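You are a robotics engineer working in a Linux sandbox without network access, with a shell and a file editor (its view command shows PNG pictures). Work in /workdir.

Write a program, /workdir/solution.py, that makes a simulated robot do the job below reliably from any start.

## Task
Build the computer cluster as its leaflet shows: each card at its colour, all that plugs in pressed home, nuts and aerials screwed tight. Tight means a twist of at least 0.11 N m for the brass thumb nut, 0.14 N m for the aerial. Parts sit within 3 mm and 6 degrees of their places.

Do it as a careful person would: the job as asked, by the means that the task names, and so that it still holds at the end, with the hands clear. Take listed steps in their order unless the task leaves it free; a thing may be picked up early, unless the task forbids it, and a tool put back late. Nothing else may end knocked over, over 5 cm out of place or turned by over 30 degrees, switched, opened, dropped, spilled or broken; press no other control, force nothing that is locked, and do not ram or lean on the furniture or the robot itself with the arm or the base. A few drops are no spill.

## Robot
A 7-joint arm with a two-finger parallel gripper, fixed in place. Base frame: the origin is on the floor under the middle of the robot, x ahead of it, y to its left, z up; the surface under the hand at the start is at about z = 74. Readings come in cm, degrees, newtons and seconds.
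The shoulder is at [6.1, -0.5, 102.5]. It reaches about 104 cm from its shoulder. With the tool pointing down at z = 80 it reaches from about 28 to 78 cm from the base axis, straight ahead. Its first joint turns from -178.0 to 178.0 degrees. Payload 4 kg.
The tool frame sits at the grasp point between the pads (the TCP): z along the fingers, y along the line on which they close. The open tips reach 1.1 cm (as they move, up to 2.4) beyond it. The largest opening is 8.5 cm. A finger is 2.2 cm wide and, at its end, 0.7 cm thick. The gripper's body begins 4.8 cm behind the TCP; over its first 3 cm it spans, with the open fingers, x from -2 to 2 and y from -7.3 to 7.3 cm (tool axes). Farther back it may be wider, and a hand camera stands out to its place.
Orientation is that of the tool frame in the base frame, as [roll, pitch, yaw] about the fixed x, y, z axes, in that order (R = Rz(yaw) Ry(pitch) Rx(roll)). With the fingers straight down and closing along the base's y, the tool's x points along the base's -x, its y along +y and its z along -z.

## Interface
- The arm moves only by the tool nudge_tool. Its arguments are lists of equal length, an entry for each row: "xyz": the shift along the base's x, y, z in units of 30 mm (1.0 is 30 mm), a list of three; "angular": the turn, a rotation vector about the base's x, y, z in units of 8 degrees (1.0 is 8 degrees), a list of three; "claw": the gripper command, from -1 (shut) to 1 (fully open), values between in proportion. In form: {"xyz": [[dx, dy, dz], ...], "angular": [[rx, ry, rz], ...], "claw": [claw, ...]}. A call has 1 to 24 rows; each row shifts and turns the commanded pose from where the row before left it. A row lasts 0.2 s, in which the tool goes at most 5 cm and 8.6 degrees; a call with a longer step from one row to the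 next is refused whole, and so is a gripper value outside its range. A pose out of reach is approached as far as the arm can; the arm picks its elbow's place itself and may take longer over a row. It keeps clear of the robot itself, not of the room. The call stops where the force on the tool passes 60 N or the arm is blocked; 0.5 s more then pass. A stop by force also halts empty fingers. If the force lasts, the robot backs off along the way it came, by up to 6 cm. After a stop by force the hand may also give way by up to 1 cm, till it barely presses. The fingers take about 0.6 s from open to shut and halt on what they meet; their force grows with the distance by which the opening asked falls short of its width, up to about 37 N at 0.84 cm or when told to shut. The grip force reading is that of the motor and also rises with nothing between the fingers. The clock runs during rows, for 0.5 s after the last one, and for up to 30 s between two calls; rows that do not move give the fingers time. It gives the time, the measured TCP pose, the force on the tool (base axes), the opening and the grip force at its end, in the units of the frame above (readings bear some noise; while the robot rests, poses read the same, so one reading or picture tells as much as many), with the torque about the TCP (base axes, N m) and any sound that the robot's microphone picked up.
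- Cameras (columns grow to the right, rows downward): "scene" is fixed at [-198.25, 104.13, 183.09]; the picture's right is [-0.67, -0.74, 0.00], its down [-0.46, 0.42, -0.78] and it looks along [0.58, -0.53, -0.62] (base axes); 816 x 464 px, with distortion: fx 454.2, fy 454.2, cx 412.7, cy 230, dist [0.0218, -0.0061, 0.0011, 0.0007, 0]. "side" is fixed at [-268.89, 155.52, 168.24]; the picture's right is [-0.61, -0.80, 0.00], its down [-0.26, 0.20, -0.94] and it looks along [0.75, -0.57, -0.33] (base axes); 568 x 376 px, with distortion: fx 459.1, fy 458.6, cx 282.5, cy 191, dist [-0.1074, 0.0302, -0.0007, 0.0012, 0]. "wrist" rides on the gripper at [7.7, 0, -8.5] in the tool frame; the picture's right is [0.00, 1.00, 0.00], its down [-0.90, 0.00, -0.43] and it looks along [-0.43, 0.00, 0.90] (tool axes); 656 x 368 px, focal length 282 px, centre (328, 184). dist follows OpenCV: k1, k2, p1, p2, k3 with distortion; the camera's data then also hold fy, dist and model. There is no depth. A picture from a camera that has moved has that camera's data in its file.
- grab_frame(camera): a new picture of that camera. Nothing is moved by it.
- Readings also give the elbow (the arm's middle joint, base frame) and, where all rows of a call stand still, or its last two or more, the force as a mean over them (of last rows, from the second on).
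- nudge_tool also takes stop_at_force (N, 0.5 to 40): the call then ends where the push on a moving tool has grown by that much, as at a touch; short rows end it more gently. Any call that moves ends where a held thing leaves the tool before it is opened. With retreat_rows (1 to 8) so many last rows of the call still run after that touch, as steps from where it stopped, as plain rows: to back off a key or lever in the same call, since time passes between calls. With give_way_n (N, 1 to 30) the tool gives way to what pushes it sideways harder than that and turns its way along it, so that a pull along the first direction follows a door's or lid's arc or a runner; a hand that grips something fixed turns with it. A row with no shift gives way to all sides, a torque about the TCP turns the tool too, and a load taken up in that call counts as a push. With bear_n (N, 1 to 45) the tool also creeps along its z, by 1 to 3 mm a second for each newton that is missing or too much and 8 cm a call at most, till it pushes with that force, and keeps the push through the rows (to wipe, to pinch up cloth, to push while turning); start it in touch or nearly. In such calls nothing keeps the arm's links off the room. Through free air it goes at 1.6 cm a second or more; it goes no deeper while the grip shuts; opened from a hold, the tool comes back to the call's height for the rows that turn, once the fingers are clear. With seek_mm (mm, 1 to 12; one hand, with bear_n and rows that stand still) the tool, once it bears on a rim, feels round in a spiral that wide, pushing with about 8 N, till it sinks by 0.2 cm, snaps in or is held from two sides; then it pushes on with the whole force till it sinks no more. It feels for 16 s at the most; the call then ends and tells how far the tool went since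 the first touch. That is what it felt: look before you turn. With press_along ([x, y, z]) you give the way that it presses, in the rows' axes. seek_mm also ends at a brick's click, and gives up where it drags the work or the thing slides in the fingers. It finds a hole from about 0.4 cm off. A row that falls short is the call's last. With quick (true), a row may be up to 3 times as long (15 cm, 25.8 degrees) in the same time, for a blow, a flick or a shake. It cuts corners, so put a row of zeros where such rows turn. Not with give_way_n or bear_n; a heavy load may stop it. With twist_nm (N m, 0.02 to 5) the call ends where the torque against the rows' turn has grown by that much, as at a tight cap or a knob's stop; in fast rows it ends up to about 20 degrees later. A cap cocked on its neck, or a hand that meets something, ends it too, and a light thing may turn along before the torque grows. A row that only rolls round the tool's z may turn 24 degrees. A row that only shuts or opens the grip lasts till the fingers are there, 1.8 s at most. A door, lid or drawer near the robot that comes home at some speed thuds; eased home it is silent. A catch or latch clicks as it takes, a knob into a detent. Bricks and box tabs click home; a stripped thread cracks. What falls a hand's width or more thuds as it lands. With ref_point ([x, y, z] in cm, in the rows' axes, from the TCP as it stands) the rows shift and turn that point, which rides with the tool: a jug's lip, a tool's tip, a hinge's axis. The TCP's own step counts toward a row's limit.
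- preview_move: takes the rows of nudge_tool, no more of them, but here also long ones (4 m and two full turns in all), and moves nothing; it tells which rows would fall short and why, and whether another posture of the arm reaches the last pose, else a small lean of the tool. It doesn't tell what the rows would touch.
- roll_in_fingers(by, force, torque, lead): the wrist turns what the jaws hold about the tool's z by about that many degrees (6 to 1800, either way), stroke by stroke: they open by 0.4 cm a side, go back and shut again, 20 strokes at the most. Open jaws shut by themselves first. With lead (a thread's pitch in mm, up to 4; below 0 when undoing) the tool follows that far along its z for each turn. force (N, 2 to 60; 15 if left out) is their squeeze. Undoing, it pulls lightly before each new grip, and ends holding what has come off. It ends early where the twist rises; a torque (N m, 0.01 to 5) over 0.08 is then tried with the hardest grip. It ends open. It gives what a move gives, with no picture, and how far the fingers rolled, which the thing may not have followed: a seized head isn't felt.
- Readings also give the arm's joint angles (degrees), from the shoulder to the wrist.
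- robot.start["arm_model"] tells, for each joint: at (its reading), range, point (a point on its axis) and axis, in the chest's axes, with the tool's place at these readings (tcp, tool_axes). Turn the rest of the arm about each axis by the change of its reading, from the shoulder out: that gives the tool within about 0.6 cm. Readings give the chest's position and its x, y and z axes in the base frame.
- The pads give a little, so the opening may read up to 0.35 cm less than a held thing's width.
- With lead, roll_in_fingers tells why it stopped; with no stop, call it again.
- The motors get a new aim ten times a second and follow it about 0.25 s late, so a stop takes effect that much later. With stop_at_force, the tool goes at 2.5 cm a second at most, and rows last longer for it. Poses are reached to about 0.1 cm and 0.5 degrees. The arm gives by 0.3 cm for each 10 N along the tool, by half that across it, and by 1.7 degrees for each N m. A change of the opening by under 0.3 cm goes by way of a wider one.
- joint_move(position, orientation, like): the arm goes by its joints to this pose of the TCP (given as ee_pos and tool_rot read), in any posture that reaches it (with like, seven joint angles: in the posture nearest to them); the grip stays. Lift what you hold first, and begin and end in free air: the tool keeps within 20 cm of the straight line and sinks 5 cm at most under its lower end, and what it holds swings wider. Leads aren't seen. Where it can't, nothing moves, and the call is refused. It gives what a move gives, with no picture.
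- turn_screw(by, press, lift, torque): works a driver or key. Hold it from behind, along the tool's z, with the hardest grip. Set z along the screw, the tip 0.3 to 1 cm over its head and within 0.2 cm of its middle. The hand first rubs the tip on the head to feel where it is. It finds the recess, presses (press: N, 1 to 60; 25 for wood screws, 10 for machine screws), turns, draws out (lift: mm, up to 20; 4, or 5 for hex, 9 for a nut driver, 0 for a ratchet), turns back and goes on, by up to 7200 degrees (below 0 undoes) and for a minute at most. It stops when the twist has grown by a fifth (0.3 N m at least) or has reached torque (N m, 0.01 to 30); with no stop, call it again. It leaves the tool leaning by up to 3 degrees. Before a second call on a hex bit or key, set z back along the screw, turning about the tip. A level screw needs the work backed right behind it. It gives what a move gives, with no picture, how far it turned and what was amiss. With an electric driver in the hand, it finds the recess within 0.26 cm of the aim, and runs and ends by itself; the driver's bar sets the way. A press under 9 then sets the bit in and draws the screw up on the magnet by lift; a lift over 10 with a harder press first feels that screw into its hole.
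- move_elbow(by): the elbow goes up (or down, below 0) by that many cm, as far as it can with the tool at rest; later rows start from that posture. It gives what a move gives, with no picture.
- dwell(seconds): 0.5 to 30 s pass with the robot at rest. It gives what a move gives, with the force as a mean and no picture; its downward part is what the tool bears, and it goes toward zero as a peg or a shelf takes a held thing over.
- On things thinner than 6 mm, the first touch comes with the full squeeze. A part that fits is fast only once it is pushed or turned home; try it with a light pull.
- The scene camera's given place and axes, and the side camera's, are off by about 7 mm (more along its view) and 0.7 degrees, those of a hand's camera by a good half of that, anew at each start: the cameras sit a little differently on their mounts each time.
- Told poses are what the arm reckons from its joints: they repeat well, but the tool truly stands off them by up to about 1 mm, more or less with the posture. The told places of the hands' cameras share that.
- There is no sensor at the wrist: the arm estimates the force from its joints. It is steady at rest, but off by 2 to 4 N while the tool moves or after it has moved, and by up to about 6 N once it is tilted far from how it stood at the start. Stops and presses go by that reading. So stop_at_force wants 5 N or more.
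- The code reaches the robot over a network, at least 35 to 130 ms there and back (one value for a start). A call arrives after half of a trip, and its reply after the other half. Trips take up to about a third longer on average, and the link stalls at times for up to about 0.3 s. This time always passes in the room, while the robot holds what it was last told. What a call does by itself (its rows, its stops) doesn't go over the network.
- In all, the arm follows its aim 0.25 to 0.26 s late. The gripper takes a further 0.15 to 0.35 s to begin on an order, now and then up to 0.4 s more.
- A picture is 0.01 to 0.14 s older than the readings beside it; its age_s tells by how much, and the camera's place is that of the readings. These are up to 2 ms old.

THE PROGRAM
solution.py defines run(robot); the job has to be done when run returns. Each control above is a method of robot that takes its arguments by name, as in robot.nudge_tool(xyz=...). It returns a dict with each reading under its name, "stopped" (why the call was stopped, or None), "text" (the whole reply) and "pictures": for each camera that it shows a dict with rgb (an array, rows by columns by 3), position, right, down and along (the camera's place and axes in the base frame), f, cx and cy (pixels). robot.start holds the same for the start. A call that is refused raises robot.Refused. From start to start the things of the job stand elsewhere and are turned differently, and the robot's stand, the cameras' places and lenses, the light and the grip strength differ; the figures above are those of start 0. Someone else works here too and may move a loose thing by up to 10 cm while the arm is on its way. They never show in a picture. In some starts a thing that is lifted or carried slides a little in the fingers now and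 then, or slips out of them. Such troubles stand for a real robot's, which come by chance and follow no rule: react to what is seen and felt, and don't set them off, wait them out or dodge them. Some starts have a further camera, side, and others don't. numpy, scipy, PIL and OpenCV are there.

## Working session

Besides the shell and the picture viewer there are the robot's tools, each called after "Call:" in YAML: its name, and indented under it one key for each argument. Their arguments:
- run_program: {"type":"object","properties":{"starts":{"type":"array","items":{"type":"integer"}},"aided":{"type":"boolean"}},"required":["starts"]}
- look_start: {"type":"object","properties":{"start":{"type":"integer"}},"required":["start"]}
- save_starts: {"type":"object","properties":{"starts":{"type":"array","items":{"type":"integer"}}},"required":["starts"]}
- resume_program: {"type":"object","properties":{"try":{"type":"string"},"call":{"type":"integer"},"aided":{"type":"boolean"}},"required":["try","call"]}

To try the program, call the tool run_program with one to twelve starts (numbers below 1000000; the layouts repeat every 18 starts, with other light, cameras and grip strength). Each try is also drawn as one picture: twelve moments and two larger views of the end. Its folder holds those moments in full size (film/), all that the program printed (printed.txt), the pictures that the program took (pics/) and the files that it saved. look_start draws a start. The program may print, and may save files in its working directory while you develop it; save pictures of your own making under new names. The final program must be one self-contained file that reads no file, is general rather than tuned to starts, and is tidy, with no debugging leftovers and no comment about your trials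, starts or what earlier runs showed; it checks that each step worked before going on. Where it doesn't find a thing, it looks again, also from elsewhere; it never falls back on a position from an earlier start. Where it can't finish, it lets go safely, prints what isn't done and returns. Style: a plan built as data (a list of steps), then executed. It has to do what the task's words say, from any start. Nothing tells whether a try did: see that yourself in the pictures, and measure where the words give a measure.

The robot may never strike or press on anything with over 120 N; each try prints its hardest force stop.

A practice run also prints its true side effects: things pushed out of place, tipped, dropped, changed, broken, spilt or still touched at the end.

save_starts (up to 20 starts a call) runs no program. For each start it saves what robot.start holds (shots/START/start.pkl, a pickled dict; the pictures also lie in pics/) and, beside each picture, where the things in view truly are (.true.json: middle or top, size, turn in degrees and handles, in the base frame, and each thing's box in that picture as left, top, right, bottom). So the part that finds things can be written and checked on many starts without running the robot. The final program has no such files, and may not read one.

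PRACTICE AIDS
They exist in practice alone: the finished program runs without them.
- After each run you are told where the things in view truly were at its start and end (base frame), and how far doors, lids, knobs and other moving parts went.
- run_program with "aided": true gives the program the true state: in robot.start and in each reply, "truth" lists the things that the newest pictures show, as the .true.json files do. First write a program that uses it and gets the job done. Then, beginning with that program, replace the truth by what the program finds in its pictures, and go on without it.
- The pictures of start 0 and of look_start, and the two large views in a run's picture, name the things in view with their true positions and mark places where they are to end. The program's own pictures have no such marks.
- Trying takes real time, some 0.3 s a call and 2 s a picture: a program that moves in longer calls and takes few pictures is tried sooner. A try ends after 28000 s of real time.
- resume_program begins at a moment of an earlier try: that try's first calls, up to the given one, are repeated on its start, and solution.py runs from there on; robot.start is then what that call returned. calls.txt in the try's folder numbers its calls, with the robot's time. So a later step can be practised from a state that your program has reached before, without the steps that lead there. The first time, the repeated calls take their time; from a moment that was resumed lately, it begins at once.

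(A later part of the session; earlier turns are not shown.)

```bash
cd /workdir; cat src/c_vision.py
```

```text
# ---------------------------------------------------------------- matching models to pictures

NOMINAL_MOUNT = pose((7.7, 0, -8.5), np.c_[[0, 1, 0], unit(np.array([-0.903, 0, -0.4296])),
                                           unit(np.array([-0.4296, 0, 0.903]))])


@dataclass
class Lens:
    """How the wrist camera differs from what is told: its place on the mount and its colour cast."""
    offset: np.ndarray = field(default_factory=pose)
    gain: np.ndarray = field(default_factory=lambda: np.ones(3, np.float32))


def shaded(colour, upward):
    """The colour of a face whose normal points upward by so much."""
    dimming = 1 - np.clip(upward, -0.3, 1)
    return np.maximum(colour - dimming * (0.38 * colour + 25), 5)


def tone(colours):
    """Logarithmic brightness and chroma."""
    logs = np.log(colours + 15)
    brightness = logs @ np.full(3, 1 / 3, np.float32)
    return brightness, logs - brightness[..., None]


def likeness(colours, paint):
    """From 0 to 1, how well the colours pass for the paint in some light."""
    brightness, chroma = tone(colours)
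    brightest, hue = tone(paint)
    darkest = tone(shaded(paint, 0))[0]
    hue = hue * np.clip((chroma * hue).sum(-1) / ((hue * hue).sum(-1) + 1e-6), 0.8, 2)[..., None]
    leeway = 0.025 + 0.15 * norm(hue, axis=-1) + 3 * np.exp(-brightness) + 360 * np.exp(-2 * brightest)
    off_hue = norm(chroma - hue, axis=-1) / leeway
    off_light = (brightness - np.clip(brightness, darkest - 0.3, brightest + 0.3)) / 0.2
    return np.exp(-(off_hue ** 2 + off_light ** 2) / 2)


def likeness_in_glare(colours, paint):
    """The likeness, allowing that bright colours may be washed out by a reflection."""
    bright = colours.max(-1, keepdims=True) > 200
    return np.max([likeness(np.maximum(colours - bright * np.float32(veil), 0), paint) * (1 - veil / 500)
                   for veil in (0, 50, 100, 150)], axis=0)


@lru_cache(maxsize=None)
def likeness_table(paint, measure=likeness):
    """The likeness of 64 x 64 x 64 colours to a paint, from 0 to 255."""
    return np.uint8(255 * measure(5 * np.indices((64,) * 3, np.float32).reshape(3, -1).T, np.float32(paint[:3])))


class View:
    """A wrist picture, with the told pose of its camera and the fingers that show in it."""

    def __init__(self, picture, opening, lens):
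        self.rgb = picture["rgb"]
        self.focal = picture["f"]
        self.centre = np.array([picture["cx"], picture["cy"]]) - 0.5
        left, _, right = np.linalg.svd(np.c_[picture["right"], picture["down"], picture["along"]])
        self.told = pose(picture["position"], left @ right)
        self.hand = hand_shape(round(opening, 1), False), self.told @ inverse(NOMINAL_MOUNT)
        self.lens = lens

    @property
    def camera(self):
        return self.told @ self.lens.offset

    @cached_property
    def smooth(self):
        return cv2.GaussianBlur(self.rgb * self.lens.gain, (0, 0), 0.6)

    @cached_property
    def colour_index(self):
        return np.int32(np.minimum(np.rint(self.smooth / 5), 63) @ np.float32([64 * 64, 64, 1]))

    @cached_property
    def ridges(self):
        """From 0 to 1, how clearly each pixel lies on a sharp edge that runs across the picture."""
        slope = norm(np.gradient(cv2.blur(np.log(self.smooth + 15), (5, 1)), axis=0), axis=2)
        sharp = np.maximum(slope - cv2.blur(slope, (1, 7)), 0)
        return sharp / (cv2.dilate(sharp, np.ones((5, 1))) + 0.03)

    def pixels(self, local):
        """Pixels of points that are given in the camera's frame."""
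        return local[..., :2] / np.maximum(local[..., 2:], 0.5) * self.focal + self.centre

    def project(self, points):
        return self.pixels(apply(inverse(self.camera), points))

    def rays(self, pixels):
        return np.c_[(pixels - self.centre) / self.focal, np.ones(len(pixels))]

    def at_height(self, pixels, height):
        camera = self.camera
        rays = self.rays(np.atleast_2d(pixels)) @ camera[:3, :3].T
        return camera[:3, 3] + rays * (height - camera[2, 3]) / np.minimum(rays[:, 2:], -1e-3)

    def inside(self, pixels, margin=3):
        size = np.array(self.rgb.shape[1::-1])
        return ((pixels > margin) & (pixels < size - 1 - margin)).all(-1)

    def colours(self, pixels):
        """Colours at an array (n, m, 2) of pixels."""
        return cv2.remap(self.smooth, pixels.astype(np.float32), None, cv2.INTER_LINEAR,
                         borderMode=cv2.BORDER_REPLICATE)


class Tracer:
    """Casts a view's rays at bodies, which are (shape, pose) pairs."""

    def __init__(self, view, bodies):
        self.view = view
        bodies = bodies + [view.hand]
        to_camera = inverse(view.camera)
        self.up = to_camera[:3, 2]
        self.planes = np.vstack([s.planes @ inverse(to_camera @ at) for s, at in bodies]).T.astype(np.float32)
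        corners = np.vstack([apply(to_camera @ at, s.corners) for s, at in bodies])
        pixels = view.pixels(corners)
        self.low, self.high = pixels.min(1), pixels.max(1)
        self.high[corners[..., 2].max(1) < 0.5] = -np.inf
        self.paints = np.vstack([s.paints for s, _ in bodies] + [MAT])

    def cast(self, pixels):
        """Depth, solid (-1 for none) and face normal at which each pixel's ray ends."""
        pixels = np.asarray(pixels, float)
        depth = np.full(len(pixels), np.inf)
        solid = np.full(len(pixels), -1)
        normal = np.tile(self.up, (len(pixels), 1))
        near = np.flatnonzero(((self.low < pixels.max(0, initial=-np.inf))
                               & (self.high > pixels.min(0, initial=np.inf))).all(1))
        (x, y), (left, top), (right, bottom) = pixels.T, self.low[near].T[..., None], self.high[near].T[..., None]
        which, ray = np.nonzero((x > left) & (x < right) & (y > top) & (y < bottom))
        planes = self.planes.take(near[which], axis=2)
        across, down, _ = np.float32(self.view.rays(pixels)[ray].T)
        slope = planes[0] * across + planes[1] * down + planes[2] + 1e-12
        reach = -planes[3] / slope
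        entries = np.where(slope < 0, reach, -np.inf)
        entry = entries.max(0)
        hits = np.flatnonzero((entry > 0) & (entry < np.where(slope > 0, reach, np.inf).min(0)))
        hits = hits[np.argsort(-entry[hits])]
        depth[ray[hits]], solid[ray[hits]] = entry[hits], near[which[hits]]
        normal[ray[hits]] = planes[:3, entries[:, hits].argmax(0), hits].T
        return depth, solid, normal

    def shades(self, pixels):
        """Expected colour, how sure that colour is, and the solid at each pixel."""
        _, solid, normal = self.cast(pixels)
        return shaded(self.paints[solid, :3], normal @ self.up[:, None]), self.paints[solid, 3], solid


class Outline:
    """Points on those edges of a shape that a view should show, with the contrast expected."""

    def __init__(self, view, shape, at, others, spacing=4.0):
        self.view = view
        local = inverse(view.camera) @ at
        ends = apply(local, shape.edges)
        facing = np.einsum("efk,ek->ef", shape.edge_normals @ local[:3, :3].T, ends[:, 0]) < 0
        shown = facing.any(1) & ~(shape.outline_only & facing.all(1)) & (ends[..., 2].min(1) > 1)
        run = np.diff(view.pixels(ends), axis=1)[:, 0]
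        length = norm(run, axis=1)
        counts = np.minimum(np.where(shown & (length > 1.5), np.ceil(length / spacing), 0), 150)
        counts = counts.astype(int)
        edge = np.repeat(np.arange(len(counts)), counts)
        share = (np.arange(len(edge)) - (np.cumsum(counts) - counts)[edge] + 0.5) / counts[edge]
        points = shape.edges[edge, 0] + share[:, None] * (shape.edges[edge, 1] - shape.edges[edge, 0])
        inside = view.inside(view.pixels(apply(local, points)))
        edge, points = edge[inside], points[inside]
        across = unit(run[edge, ::-1] * [1, -1])
        seen = apply(local, points)
        pixels = view.pixels(seen)
        tracer = Tracer(view, [(shape, at)] + others)
        probes = pixels + np.array([-2.5, -0.8, 0.8, 2.5])[:, None, None] * across
        colour, sure, solid = (a.reshape((4, len(edge)) + a.shape[1:])
                               for a in tracer.shades(probes.reshape(-1, 2)))
        contrasts = np.diff(colour, axis=0)
        size, contrast = norm(contrasts[1], axis=1), unit(contrasts[1])
        rival = np.maximum((contrasts[0] * contrast).sum(1), (contrasts[2] * contrast).sum(1))
        inner = solid[1:3] == shape.edge_solid[edge]
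        keep = ((tracer.cast(pixels)[0] > seen[:, 2] - 0.04) & inner.any(0) & (sure.min(0) >= 0)
                & (size > 15) & (rival < 0.7 * size))
        inward = np.where(inner[1], 1, -1)[:, None]
        self.points, self.across, self.contrast = points[keep], (across * inward)[keep], (contrast * inward)[keep]
        self.paints = shape.paints[shape.edge_solid[edge[keep]]]
        self.sure = (sure[1:3].min(0) * np.clip(size / 60 - 0.5, 0, 1))[keep]
        self.weight = np.clip(size / 80, 0.2, 1)[keep] * np.where(self.paints[:, 3] > FINS[3], 1, 0.3)

    def match(self, at, reach):
        """Offset (pixels) from each point to the likeliest edge within reach, and its weight."""
        if not len(self.points):
            return np.zeros(0), np.zeros(0)
        steps = np.arange(-reach - 1, reach + 1.1, 0.5)
        line = self.view.project(apply(at, self.points))[:, None] + steps[:, None] * self.across[:, None]
        along = self.across[:, None, ::-1] * [-1, 1]
        profile = sum(self.view.colours(line + k * along) for k in (-1.2, 0, 1.2)) / 3
        slope = profile[:, 2:] - profile[:, :-2]
        size, sure = norm(slope, axis=2), self.sure[:, None]
        agreement = np.einsum("nsk,nk->ns", slope, self.contrast) / (size + 1e-6)
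        strength = size * (1 - sure + sure * np.clip(0.4 + 1.5 * agreement, 0, 1))
        left, middle, right, steps = strength[:, :-2], strength[:, 1:-1], strength[:, 2:], steps[2:-2]
        clarity = np.where((middle >= left) & (middle > right) & (middle > 5), middle / (middle + 15), 0)
        hue = tone(self.paints[:, None, :3])[1]
        vivid = norm(hue[:, 0], axis=1) > 0.3
        tint = (tone(profile[vivid, 4:])[1] * hue[vivid]).sum(2) / (hue[vivid] ** 2).sum(2)
        clarity[vivid] *= np.clip(2 * tint, 0.15, 1)
        best = (clarity * np.exp(-(steps / reach) ** 2)).argmax(1)
        left, middle, right, clarity = (a[np.arange(len(best)), best] for a in (left, middle, right, clarity))
        fine = 0.25 * (right - left) / np.maximum(2 * middle - left - right, 1e-6)
        return steps[best] + np.clip(fine, -0.25, 0.25), clarity * self.weight

    def gradient(self, at):
        """The points in the base frame, and how each one's offset grows as it moves."""
        camera = self.view.camera
        points = apply(at, self.points)
        local = apply(inverse(camera), points)
        slope = np.c_[self.across, -(self.across * local[:, :2]).sum(1) / local[:, 2]]
        return points, (slope * self.view.focal / local[:, 2:]) @ camera[:3, :3].T


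def fit(shape, at, views, others, slack, reaches=(4, 2.5, 1.5), pivot=None, lens_slack=None):
    """The pose near the given one at which the shape's edges lie on those in the views.

    Slack tells how far it may be off: three shifts and three turns (degrees) of the pivot,
    a frame that moves with it. With lens_slack the camera's offset on its mount is fitted too.
    """
    start, lens = at, views[0].lens
    pivot = pose(start[:3, 3]) if pivot is None else pivot
    spread = np.r_[slack, lens_slack or [1e-5] * 6] * np.tile(np.repeat([1, np.pi / 180], 3), 2)
    frame = block_diag(pivot[:3, :3], pivot[:3, :3], np.eye(6))
    frame[3:6, :3] = np.cross(pivot[:3, 3] - start[:3, 3], pivot[:3, :3], axis=0)
    stiffness = frame @ np.diag(spread ** -2) @ frame.T
    for reach in reaches:
        rows = []
        for view in views:
            outline = Outline(view, shape, at, others)
            points, slope = outline.gradient(at)
            mount = view.told[:3, :3]
            rows.append(np.c_[slope, np.cross(points - at[:3, 3], slope), -slope @ mount,
                              np.cross(slope, points - view.camera[:3, 3]) @ mount,
                              np.transpose(outline.match(at, reach))])
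        rows = np.vstack(rows)
        slopes, offsets, weights = rows[:, :12], rows[:, 12], rows[:, 13]
        home = np.r_[step_between(at, start), step_between(lens.offset, pose()) * bool(lens_slack)]
        step = np.zeros(12)
        for tolerance in reach * np.array([0.6, 0.4, 0.3, 0.25]):
            weighted = slopes.T * weights / (1 + ((offsets - slopes @ step) / tolerance) ** 2)
            step = np.linalg.solve(weighted @ slopes + stiffness, weighted @ offsets + stiffness @ home)
        at = moved(at, step[:6])
        if lens_slack:
            lens.offset = moved(lens.offset, step[6:])
    return raised(at, max(0, TABLE - 0.08 - shape.lowest(at)))


def resemblance(shape, at, views, others):
    """From 0 to 1, how well the views show the shape at that pose; and on how many points."""
    edges, weights, tints, sureness = [], [], [], []
    for view in views:
        outline = Outline(view, shape, at, others, 3)
        if len(outline.points) < 4:
            continue
        offsets, found = outline.match(at, 3)
        tolerance = max(1.0, 0.07 * view.focal / norm(view.camera[:3, 3] - at[:3, 3]))
        edges.extend(found * np.exp(-(offsets / tolerance) ** 2 / 2))
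        weights.extend(outline.weight)
        rim = view.project(apply(at, outline.points))
        grid = np.stack(np.meshgrid(*np.linspace(rim.min(0), rim.max(0), 18)[1:-1].T), -1).reshape(-1, 2)
        solid = Tracer(view, [(shape, at)] + others).cast(grid)[1]
        own = (solid >= 0) & (solid < len(shape.solids))
        colours, paints = view.colours(grid[None])[0, own], shape.paints[solid[own]]
        glaring = (paints[:, 3] < 1) & ((colours / view.lens.gain).max(1) > 240)
        tints.extend(np.maximum(likeness_in_glare(colours, paints[:, :3]), 0.6 * glaring))
        sureness.extend(paints[:, 3])
    if not tints:
        return 0.0, 0
    return sum(edges) / sum(weights) * min(1, np.average(tints, weights=sureness) / 0.6), len(edges)


class Imprint:
    """How a part looked in the fingers when they shut, to tell later how it has slid between the pads."""
    SLIDES = np.array(list(itertools.product(np.arange(-10, 31) * 0.04, np.arange(-36, 37) * 0.3, (0, 1, 2))))

    def __init__(self, view, shape, place, tool, others):
        self.place, self.slide = place, np.zeros(3)
        corners = view.project(apply(tool @ place, shape.corners)).reshape(-1, 2)
        (left, top), (right, bottom) = np.int32(corners.min(0) - 4), np.int32(corners.max(0) + 4)
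        pixels = np.mgrid[left:right:max((right - left) // 12, 2), top:bottom].reshape(2, -1).T
        pixels = pixels[view.inside(pixels)]
        tracer, depth = Tracer(view, [(shape, tool @ place)] + others), np.full(len(pixels), np.nan)
        for down in (3, -3, 0):
            casts = [tracer.cast(pixels + (aside, down)) for aside in (0, -3, 3)]
            own = np.all([(solid >= 0) & (solid < len(shape.solids)) for _, solid, _ in casts], axis=0)
            depth[own] = casts[0][0][own]
        hidden = Tracer(view, others)
        keep = np.all([hidden.cast(pixels + (0, down))[0] > depth for down in (-4, 4)], axis=0)
        self.points = apply(inverse(tool) @ view.camera, view.rays(pixels[keep]) * depth[keep, None])
        self.ridges = view.ridges[pixels[keep, 1], pixels[keep, 0]]

    def find(self, view, tool):
        """The part's pose in the tool's frame, as a later view shows it."""
        if not len(self.points):
            return self.place
        down, angle, pivot = self.SLIDES.T
        moves = np.tile(pose(), (len(down), 1, 1))
        moves[:, :3, :3] = Rotation.from_rotvec(np.outer(angle, EY), degrees=True).as_matrix()
        moves[:, :3, 3] = np.outer(down + pivot, EZ) - pivot[:, None] * moves[:, :3, 2]
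        points, scores = np.c_[self.points, np.ones(len(self.points))], []
        for chunk in np.array_split(inverse(view.camera) @ tool @ moves, 30):
            pixels = view.pixels(points @ chunk[:, :3].swapaxes(1, 2)).astype(np.float32)
            ridges = cv2.remap(view.ridges, pixels, None, cv2.INTER_LINEAR)
            scores.extend(unit(ridges - ridges.mean(1, keepdims=True)) @ unit(self.ridges - self.ridges.mean()))
        scores = np.array(scores)
        change = norm((self.SLIDES - self.slide) / (0.5, 5, np.inf), axis=1)
        best = np.argmax(np.maximum(scores, 0.22) - 0.15 * (change > 0.2) - 0.04 * change)
        debug("imprint", self.SLIDES[best], scores[best], scores[change <= 0.2].max(), scores[change > 0.2].max())
        self.slide = self.SLIDES[best]
        return moves[best] @ self.place
```

```bash
cd /workdir; cat src/d_search.py src/e_arm.py
```

```text
# ---------------------------------------------------------------- searching the table

def best_first(found):
    """Entries that begin with a score, sorted by it."""
    return sorted(found, key=lambda entry: -entry[0])


def best_views(shape, at, views, others, count=4):
    """The views that show the shape largest and least hidden."""
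    points = apply(at, np.vstack([shape.solids[0].corners, shape.middle]) * 0.7 + shape.middle * 0.3)
    merits = []
    for view in views:
        local = apply(inverse(view.camera), points)
        pixels = view.pixels(local)
        shown = view.inside(pixels) & (local[:, 2] > 2)
        if shown.any():
            shown &= Tracer(view, others).cast(pixels)[0] > local[:, 2] - 0.3
        merits.append(shown.mean() ** 2 / norm(local[-1]))
    return [views[k] for k in np.argsort(merits)[::-1][:count] if merits[k] > 0]


def ring_round(points, margin, height, count=20):
    """Evenly spaced points round the given ones, as seen from above."""
    ring = points[ConvexHull(points[:, :2]).vertices] * [1, 1, 0] + EZ * height
    sides = np.roll(ring, -1, 0) - ring
    share, side = spread_along(sides, count)
    return ring[side] + share * sides[side] + margin * unit(np.cross(sides[side], EZ))


def template(shape, rest):
    """Points on and round a resting shape, each with a paint and a weight for or against it."""
    shape = Shape([solid.placed(rest) for solid in shape.solids])
    spots = shape.low + (shape.high - shape.low) * (np.arange(1, 45)[:, None] * [0.7549, 0.5698, 0] % 1)
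    slope = shape.planes[..., 2] + 1e-9
    heights = -(np.einsum("sfk,nk->nsf", shape.planes[..., :2], spots[:, :2]) + shape.planes[..., 3]) / slope
    tops = np.where(slope > 0, heights, np.inf).min(2)
    tops[tops < np.where(slope < 0, heights, -np.inf).max(2)] = -np.inf
    spots[:, 2] = tops.max(1) - 0.15
    on_top = [(spot, shape.solids[k].paint) for spot, k in zip(spots, tops.argmax(1)) if spot[2] > -np.inf]
    top_paint = statistics.mode(paint for _, paint in on_top)
    top_height = np.median([spot[2] for spot, _ in on_top])
    main, corners = shape.solids[0], shape.corners.reshape(-1, 3)
    points = [(spot, paint, 1 / len(on_top)) for spot, paint in on_top]
    for ring, paint, weight in (
            (ring_round(corners, 0.8, top_height), top_paint, -1),
            (ring_round(main.corners, -0.3, main.corners[:, 2].min() + 0.3), main.paint, 0.7),
            (ring_round(corners, 1.5, TABLE, 12), MAT, 0.5), (ring_round(corners, 1.5, TABLE, 12), WOOD, 0.5)):
        points += [(spot, paint, weight / len(ring)) for spot in ring]
    return points


class TableMap:
    """Looks at a patch of the table from several views at once, for things not yet known."""
    CELL = 0.4

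    def __init__(self, views, bodies, low, high):
        self.views, self.low = views, np.asarray(low, float)
        self.size = tuple(int(cells) for cells in (high - self.low) / self.CELL)
        self.free = [self.unexplained(view, bodies) for view in views]
        self.tinted, self.layers = {}, {}

    @staticmethod
    def unexplained(view, bodies):
        """The pixels that neither the hand nor a known body covers."""
        mask = np.ones(view.rgb.shape[:2], np.uint8)
        for shape, at in bodies + [view.hand]:
            for corners in apply(inverse(view.camera) @ at, shape.corners):
                if corners[:, 2].max() > 1:
                    cv2.fillConvexPoly(mask, cv2.convexHull(view.pixels(corners).astype(np.int32)), 0)
        return cv2.erode(mask, np.ones((5, 5)))

    def layer(self, paint, height, unseen=0.14):
        """For each cell at that height, how much like the paint it looks."""
        if paint not in self.tinted:
            self.tinted[paint] = [
                cv2.blur(cv2.merge([likeness_table(paint)[view.colour_index] * free, 255 * free]), (3, 3))
                for view, free in zip(self.views, self.free)]
        if (paint, height) not in self.layers:
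            plane = np.array([[self.CELL, 0, self.low[0]], [0, self.CELL, self.low[1]], [0, 0, height], EZ])
            self.layers[paint, height] = np.float32(0)
            for view, image in zip(self.views, self.tinted[paint]):
                lens = np.c_[EX * view.focal, EY * view.focal, [*view.centre, 1]]
                self.layers[paint, height] += cv2.warpPerspective(
                    image, lens @ (inverse(view.camera) @ plane)[:3], self.size,
                    flags=cv2.INTER_LINEAR | cv2.WARP_INVERSE_MAP)
        total = self.layers[paint, height]
        return (total[..., 0] + 180 * unseen) / (total[..., 1] + 180)

    def clear_spots(self):
        """Places on the table, each with its distance from the table's edge and from unknown things."""
        bare = sum(self.layer(paint, TABLE, 0.4) for paint in (MAT, WOOD))
        _, patches = cv2.connectedComponents(cv2.medianBlur(np.uint8(bare > 0.68), 5))
        table = np.uint8(patches == np.bincount(patches[patches > 0], minlength=1).argmax())
        room = cv2.distanceTransform(table, cv2.DIST_L2, 3)
        cells = np.indices(self.size).T[::2, ::2].reshape(-1, 2)
        return self.low + cells * self.CELL, room[::2, ::2].ravel() * self.CELL

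    def candidates(self, points, symmetry, count):
        """The likeliest poses of a template, each with its score."""
        spots = np.array([spot for spot, _, _ in points])
        radius = norm(spots[:, :2], axis=1).max()
        edge = int(radius / self.CELL) + 2
        keys = [(paint, round(spot[2] * 3) / 3, weight) for spot, paint, weight in points]
        layers = {key: np.pad(self.layer(*key[:2]), edge, constant_values=0.14) * key[2] for key in set(keys)}
        yaws = np.arange(0, 360 / symmetry, 5 if radius > 5 else 15) if symmetry else [0]
        best, best_yaw = np.zeros((2,) + self.size[::-1], np.float32)
        for yaw in yaws:
            score = np.zeros_like(best)
            for key, (x, y, _) in zip(keys, np.rint(apply(turn(EZ, yaw), spots) / self.CELL).astype(int) + edge):
                score += layers[key][y:y + self.size[1], x:x + self.size[0]]
            best_yaw[score > best] = yaw
            best = np.maximum(best, score)
        found = []
        while len(found) < count and best.max() > 0.55:
            _, score, _, (x, y) = cv2.minMaxLoc(best)
            found.append((score, pose([*(self.low + np.array([x, y]) * self.CELL), 0]) @ turn(EZ, best_yaw[y, x])))
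            cv2.circle(best, (x, y), int(0.6 * radius / self.CELL) + 1, 0, -1)
        return found


def search(table_map, kind, shape, others):
    """The poses at which the views show a thing of that kind, with their scores, the best first."""
    rests = [raised(rest, TABLE) for rest in kind.rests]
    marks = [(spot + TABLE * EZ, paint, weight) for spot, paint, weight in kind.marks]
    guesses = [(score, at, rest) for rest in rests for score, at in table_map.candidates(
        marks or template(shape, rest), kind.symmetry if abs(rest[2, 2]) > 0.99 else 1, 5)]
    found = []
    for rank, (_, at, rest) in enumerate(best_first(guesses)[:5 + 2 * len(rests)]):
        views = best_views(shape, at @ rest, table_map.views, others)
        yaws = (0, 180) if kind.symmetry == 1 or abs(rest[2, 2]) < 0.99 else (0,)
        if rank < len(rests) and shape.radius < 6 and kind.symmetry:
            yaws = [yaw + more for yaw in yaws for more in (0, 45, 90, 135)]
        for yaw in yaws if views else ():
            fitted = fit(shape, at @ turn(EZ, yaw) @ rest, views, others, (2, 2, 0.01, 0.03, 0.03, 30), (7, 5, 3, 2))
            score, points = resemblance(shape, fitted, views, others)
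            found.append((score * points / (points + 15), fitted))
    return best_first(found)


def edges_by_direction(colours, count):
    """For each of several directions, from 0 to 1, how clearly each pixel lies on an edge that runs that way."""
    down, right = np.gradient(np.log(np.float32(colours) + 15), axis=(0, 1))
    slopes = np.array([norm(down * np.cos(angle) - right * np.sin(angle), axis=2)
                       for angle in np.linspace(0, np.pi, count, False, dtype=np.float32)])
    clear = np.maximum(slopes - 2 * np.roll(slopes, count // 2, 0), 0) ** 2
    return clear / (clear + 0.06 ** 2)


class Silhouettes:
    """Looks in several views at once for a part in any pose, as it may have fallen on other things."""
    DIRECTIONS = 12

    def __init__(self, views, bodies, shape, allowed):
        self.views, self.bodies, self.shape, self.allowed = views, bodies, shape, allowed
        paint = shape.solids[0].paint
        self.clues, self.edges = zip(*(self.clues_in(view, paint) for view in views))
        body = Shape([solid for solid in shape.solids if solid.paint == paint])
        points, self.normals, _ = body.skin(100)
        self.centre = points.mean(0)
        self.points = points - self.centre
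        starts, runs = body.edges[:, 0], body.edges[:, 1] - body.edges[:, 0]
        share, edge = spread_along(runs, 120)
        self.rim = starts[edge] + share * runs[edge] - self.centre, unit(runs[edge])
        self.rim_normals, self.outline_only = body.edge_normals[edge], body.outline_only[edge]

    def clues_in(self, view, paint):
        """How much more each pixel looks like the paint than like what is known there, and the unexpected edges."""
        tracer, (height, width) = Tracer(view, self.bodies), view.rgb.shape[:2]
        grid = np.mgrid[:width:2, :height:2].T + 0.5
        on_table = self.allowed(np.array([view.at_height(row, TABLE) for row in grid]))
        depth, solid, normal, on_table = (np.repeat(np.repeat(image, 2, 0), 2, 1)[:height, :width]
                                          for image in (*zip(*map(tracer.cast, grid)), on_table))
        known = 255 * (solid < 0) * ~on_table
        for expected in {tuple(row) for row in tracer.paints}:
            mask = cv2.dilate(np.uint8((tracer.paints == expected).all(1))[solid], np.ones((5, 5)))
            for other in (MAT, WOOD) if expected == MAT else (expected,):
                known = np.maximum(known, mask * likeness_table(other)[view.colour_index])
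        own, known = likeness_table(paint, likeness_in_glare)[view.colour_index] / 255, known / 255
        drawn = cv2.blur(shaded(tracer.paints[solid, :3], normal @ tracer.up[:, None]), (4, 4))
        edges = [cv2.GaussianBlur(cv2.dilate(seen, None) * (1 - 0.7 * cv2.dilate(expected, None)), (0, 0), 1.5)
                 for seen, expected in zip(*(edges_by_direction(image, self.DIRECTIONS)
                                             for image in (view.smooth, drawn)))]
        clues = np.dstack([(own - known - 0.04) / (own + known + 0.1), np.minimum(depth, 999)])
        return np.float32(clues), np.vstack(edges)

    @staticmethod
    def read(view, clues, points):
        """The pixels of the points, the clue at each, and whether it is in sight."""
        local = apply(np.float32(inverse(view.camera)), np.float32(points))
        pixels = np.float32(view.pixels(local))
        clue, depth = cv2.split(cv2.remap(clues, pixels, None, cv2.INTER_NEAREST))
        return pixels, clue, depth > np.maximum(local[..., 2], 1)

    def seeds(self, centre, span, count):
        """The allowed spots over the table that look most like the part from all sides."""
        steps = np.arange(-span, span, 0.35)
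        cells = np.stack(np.meshgrid(steps, steps, np.arange(0.3, 14, 0.35)), -1) + [*centre[:2], TABLE]
        merits = np.zeros(cells.shape[:3])
        for level in range(cells.shape[2]):
            _, clues, shown = map(np.array, zip(*(self.read(*pair, cells[:, :, level])
                                                  for pair in zip(self.views, self.clues))))
            merits[..., level] = ((clues * shown).sum(0) - 1) / (shown.sum(0) + 1)
        merits, seeds = uniform_filter(merits, 3), []
        likely = (merits > -0.25) & self.allowed(cells[:, :, :1])
        cells, merits = cells[likely], merits[likely]
        while len(cells) and len(seeds) < count:
            seeds.append(cells[merits.argmax()])
            farther = norm(cells - seeds[-1], axis=1) > self.shape.radius
            cells, merits = cells[farther], merits[farther]
        return seeds

    def cover(self, places, axes):
        """For each of many poses, the sum of the clues within the part's silhouettes and of the edges along them."""
        points, rim, ahead = (local @ axes.swapaxes(1, 2) + places[:, None]
                              for local in (self.points, self.rim[0], sum(self.rim)))
        total = 0
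        for view, clues, edges in zip(self.views, self.clues, self.edges):
            sight = np.einsum("nk,nkj->nj", unit(view.camera[:3, 3] - places), axes)
            _, clue, shown = self.read(view, clues, points)
            clue = np.where(points[..., 2] < TABLE - 0.1, -1, clue * shown)
            total += 4 * (np.maximum(sight @ self.normals.T, 0) * clue).mean(1)
            pixels, _, shown = self.read(view, clues, rim)
            run = view.project(ahead) - pixels
            direction = np.rint(np.arctan2(run[..., 1], run[..., 0]) * self.DIRECTIONS / np.pi) % self.DIRECTIONS
            pixels[..., 1] += direction * len(clues)
            first, second = (sight @ self.rim_normals[:, k].T > 0 for k in (0, 1))
            drawn = (first | second) & ~(first & second & self.outline_only)
            found = cv2.remap(edges, pixels, None, cv2.INTER_LINEAR)
            total += 2 * (found * (shown & drawn)).sum(1) / (drawn.sum(1) + 5)
        return total

    def climb(self, seed, likely_axes, groups=5, size=50):
        """The poses near the seed that cover most clues, each the best of a group of random walkers."""
        count = groups * size
        axes = Rotation.from_quat(chance.normal(size=(count, 4))).as_matrix()
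        axes[:size] = likely_axes
        places = seed + chance.normal(0, 0.25 * self.shape.radius, (count, 3))
        scores = self.cover(places, axes)
        for stride in np.geomspace(0.6, 0.03, 45):
            turned = Rotation.from_rotvec(chance.normal(0, stride, (count, 3))).as_matrix() @ axes
            shifted = places + chance.normal(0, 0.4 * stride * self.shape.radius, (count, 3))
            tried = self.cover(shifted, turned)
            better = tried > scores
            axes[better], places[better], scores[better] = turned[better], shifted[better], tried[better]
            ranks = np.argsort(-scores.reshape(groups, size))[:, np.arange(size) % (size * 7 // 8)]
            kept = (ranks + size * np.arange(groups)[:, None]).ravel()
            axes, places, scores = axes[kept], places[kept], scores[kept]
        return [(scores[k], pose(places[k], axes[k])) for k in range(0, count, size)]

    def search(self, last, span):
        """The poses round its last one at which the views show the part, with their scores."""
        guesses, tried, found = [], [], []
        for seed in self.seeds(apply(last, self.centre), span, 10):
            guesses += self.climb(seed, last[:3, :3])
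        for _, guess in best_first(guesses)[:3]:
            guesses += self.climb(guess[:3, 3], last[:3, :3])
        for _, guess in best_first(guesses):
            views = best_views(self.shape, guess @ pose(-self.centre), self.views, self.bodies)
            if views and len(tried) < 20 and all(np.greater(apart(guess, at), (0.7, 15)).any() for at in tried):
                for flip in (pose(), *(turn(axis, 180) for axis in np.eye(3))):
                    tried.append(guess @ flip)
                    at = fit(self.shape, tried[-1] @ pose(-self.centre), views, self.bodies,
                             (1, 1, 1, 20, 20, 20), (5, 4, 3, 2), guess)
                    score, points = resemblance(self.shape, at, views, self.bodies)
                    found.append((score * points / (points + 15), at))
        return found

# ---------------------------------------------------------------- moving the arm

WIDEST = 8.5
TOUCH = 8       # N


class Setback(Exception):
    """Something did not work as planned; the step can be tried again."""


def hand_pose(at, bearing, swing=(0, 0, 0)):
    """Fingers down with the camera on the side of the bearing, then swung by a rotation vector."""
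    return moved(turn(EZ, bearing) @ turn(EX, 180), np.r_[at, swing])


def lean_of(tool):
    return np.degrees(np.arccos(np.clip(-tool[2, 2], -1, 1)))


def withdrawn(tool, distance):
    """The tool drawn upward within the plane of its pads."""
    return pose(unit(EZ - tool[:3, 1] * tool[2, 1]) * distance) @ tool


class Arm:
    """The robot's arm and gripper, with their latest readings."""

    def __init__(self, robot):
        self.robot = robot
        self.aperture = WIDEST
        self.latched = False    # a plug was heard to snap home, and not to pop out again
        self.note(robot.start)
        model = robot.start["arm_model"]
        joints = np.array([model["point"][k] for k in (1, 3, 5)] + [model["tcp"]])
        self.upper_arm, self.forearm, self.hand_length = norm(np.diff(joints, axis=0), axis=1)
        shoulder = np.r_[model["point"][0][:2], joints[0, 2]]
        self.shoulder = robot.start["chest position"] + shoulder @ robot.start["chest axes"]

    def note(self, reply):
        self.at = pose(reply["ee_pos"], Rotation.from_euler("xyz", reply["tool_rot"], degrees=True).as_matrix())
        self.opening = reply["grip_width"]
        heard = str(reply.get("heard"))
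        self.latched = (self.latched or "snap" in heard) and "pop" not in heard
        self.reply = reply
        return reply

    def call(self, control, **arguments):
        try:
            return self.note(getattr(self.robot, control)(**arguments))
        except self.robot.Refused as refusal:
            raise Setback(str(refusal)) from refusal

    @property
    def wound_up(self):
        return abs(self.reply["joint angles"][4]) > 130

    def to_wrist(self, tool):
        return tool[:3, 3] - self.hand_length * tool[:3, 2] - self.shoulder

    def to_elbow(self, wrist):
        """From the shoulder to the elbow at its highest."""
        along = unit(wrist)
        ahead = (self.upper_arm ** 2 - self.forearm ** 2 + wrist @ wrist) / (2 * norm(wrist))
        return along * ahead + unit(EZ - along * along[2]) * np.sqrt(max(self.upper_arm ** 2 - ahead ** 2, 0))

    def attitude(self, tool):
        """The wrist's roll, and the bearing and swing with which hand_pose gives the tool."""
        swing = unit(np.array([tool[1, 2], -tool[0, 2], 0])) * np.radians(lean_of(tool))
        outward = bearing_of(self.to_wrist(tool))
        roll = (bearing_of(cv2.Rodrigues(-swing)[0] @ tool[:3, 0]) - outward + 180) % 360 - 180
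        return roll, outward + roll, swing

    def spans(self, tool):
        """Whether the arm gets there neither stretched, nor upright, nor bent too far."""
        wrist = self.to_wrist(tool)
        if not 27 < norm(wrist) < self.upper_arm + self.forearm - 1.7 or abs(bearing_of(wrist)) > 112:
            return False
        elbow = self.to_elbow(wrist)
        return elbow[:2] @ unit(wrist[:2]) > 7 and unit(wrist - elbow) @ tool[:3, 2] > -0.3

    def reaches(self, tool):
        return self.spans(tool) and abs(self.attitude(tool)[0]) < 160

    def eased(self, tool):
        """The pose, leaned outward or inward as little as the arm needs to get there."""
        across = unit(np.cross(self.to_wrist(tool), EZ))
        leaned = (moved(tool, np.r_[0, 0, 0, across * np.radians(lean * way)])
                  for lean in range(0, 45, 3) for way in (1, -1))
        return next(filter(self.spans, leaned), tool)

    def line(self, start, end, stride):
        """Poses from start to end, turning the way round that the wrist allows."""
        first, last = (np.r_[tool[:3, 3], np.hstack(self.attitude(tool)[1:])] for tool in (start, end))
        change = last - first
        angle = abs(change[3]) + np.degrees(norm(change[4:]))
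        count = int(max(norm(change[:3]) / stride, angle / 8.3)) + 1
        return [hand_pose(p[:3], p[3], p[4:]) for p in np.linspace(first, last, count + 1)]

    def nudge(self, steps=((0,) * 6,), **options):
        steps = np.array(steps, float)
        return self.call("nudge_tool", xyz=(steps[:, :3] / 3).tolist(),
                         angular=(np.degrees(steps[:, 3:]) / 8).tolist(),
                         claw=[float(2 * self.aperture / WIDEST - 1)] * len(steps), **options)

    def glide(self, *targets, stride=4.0, **options):
        """Goes through the targets in straight lines."""
        path = [self.at]
        for target in targets:
            path += self.line(path[-1], target, stride)[1:]
        steps = [step_between(*pair) for pair in itertools.pairwise(path)]
        for first in range(0, len(steps), 24):
            if self.nudge(steps[first:first + 24], **options)["stopped"]:
                raise Setback(self.reply["stopped"])

    def creep(self, *targets):
        """Goes slowly through the targets, stops at a touch, and corrects what is left over."""
        self.glide(*targets, stride=2, stop_at_force=15)
        for within in (0.1, 0.2):
            distance, angle = apart(self.at, targets[-1])
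            if distance > within or angle > 8 * within:
                self.glide(targets[-1], stop_at_force=15)
        if apart(self.at, targets[-1])[0] > 0.4:
            raise Setback("the hand fell short of its pose")

    def touch(self, target):
        """Goes gently toward the target, till it meets something."""
        steps = [step_between(*pair) for pair in itertools.pairwise(self.line(self.at, target, 0.25))]
        self.nudge(steps[:24], stop_at_force=TOUCH)

    def set_opening(self, width):
        self.aperture = min(width, WIDEST)
        self.nudge()

    def lift_elbow(self):
        sag = (self.shoulder + self.to_elbow(self.to_wrist(self.at)) - self.reply["elbow"])[2]
        if sag > 1.5:
            self.call("move_elbow", by=float(sag))

    def pose_at(self, angles):
        """The tool's pose at the given joint angles."""
        start = self.robot.start
        model, result = start["arm_model"], pose(start["chest position"], np.transpose(start["chest axes"]))
        for point, axis, change in zip(np.array(model["point"]), np.array(model["axis"]), angles - model["at"]):
            result = result @ pose(point) @ turn(axis, change) @ pose(-point)
        return result @ pose(model["tcp"], np.transpose(model["tool_axes"]))

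    def unwind(self, toward):
        """Goes by the joints, in short moves, into the plain posture with the hand held high toward a point."""
        plain = np.array([bearing_of(toward - self.shoulder), 18, 0, 65, 0, 97, 0])
        now = np.array(self.reply["joint angles"])
        for angles in np.linspace(now, plain, int(abs(plain - now).max() / 35) + 2)[1:]:
            tool = self.pose_at(angles)
            with contextlib.suppress(Setback):
                self.call("joint_move", position=tool[:3, 3].tolist(), like=angles.tolist(),
                          orientation=Rotation.from_matrix(tool[:3, :3]).as_euler("xyz", degrees=True).tolist())
```

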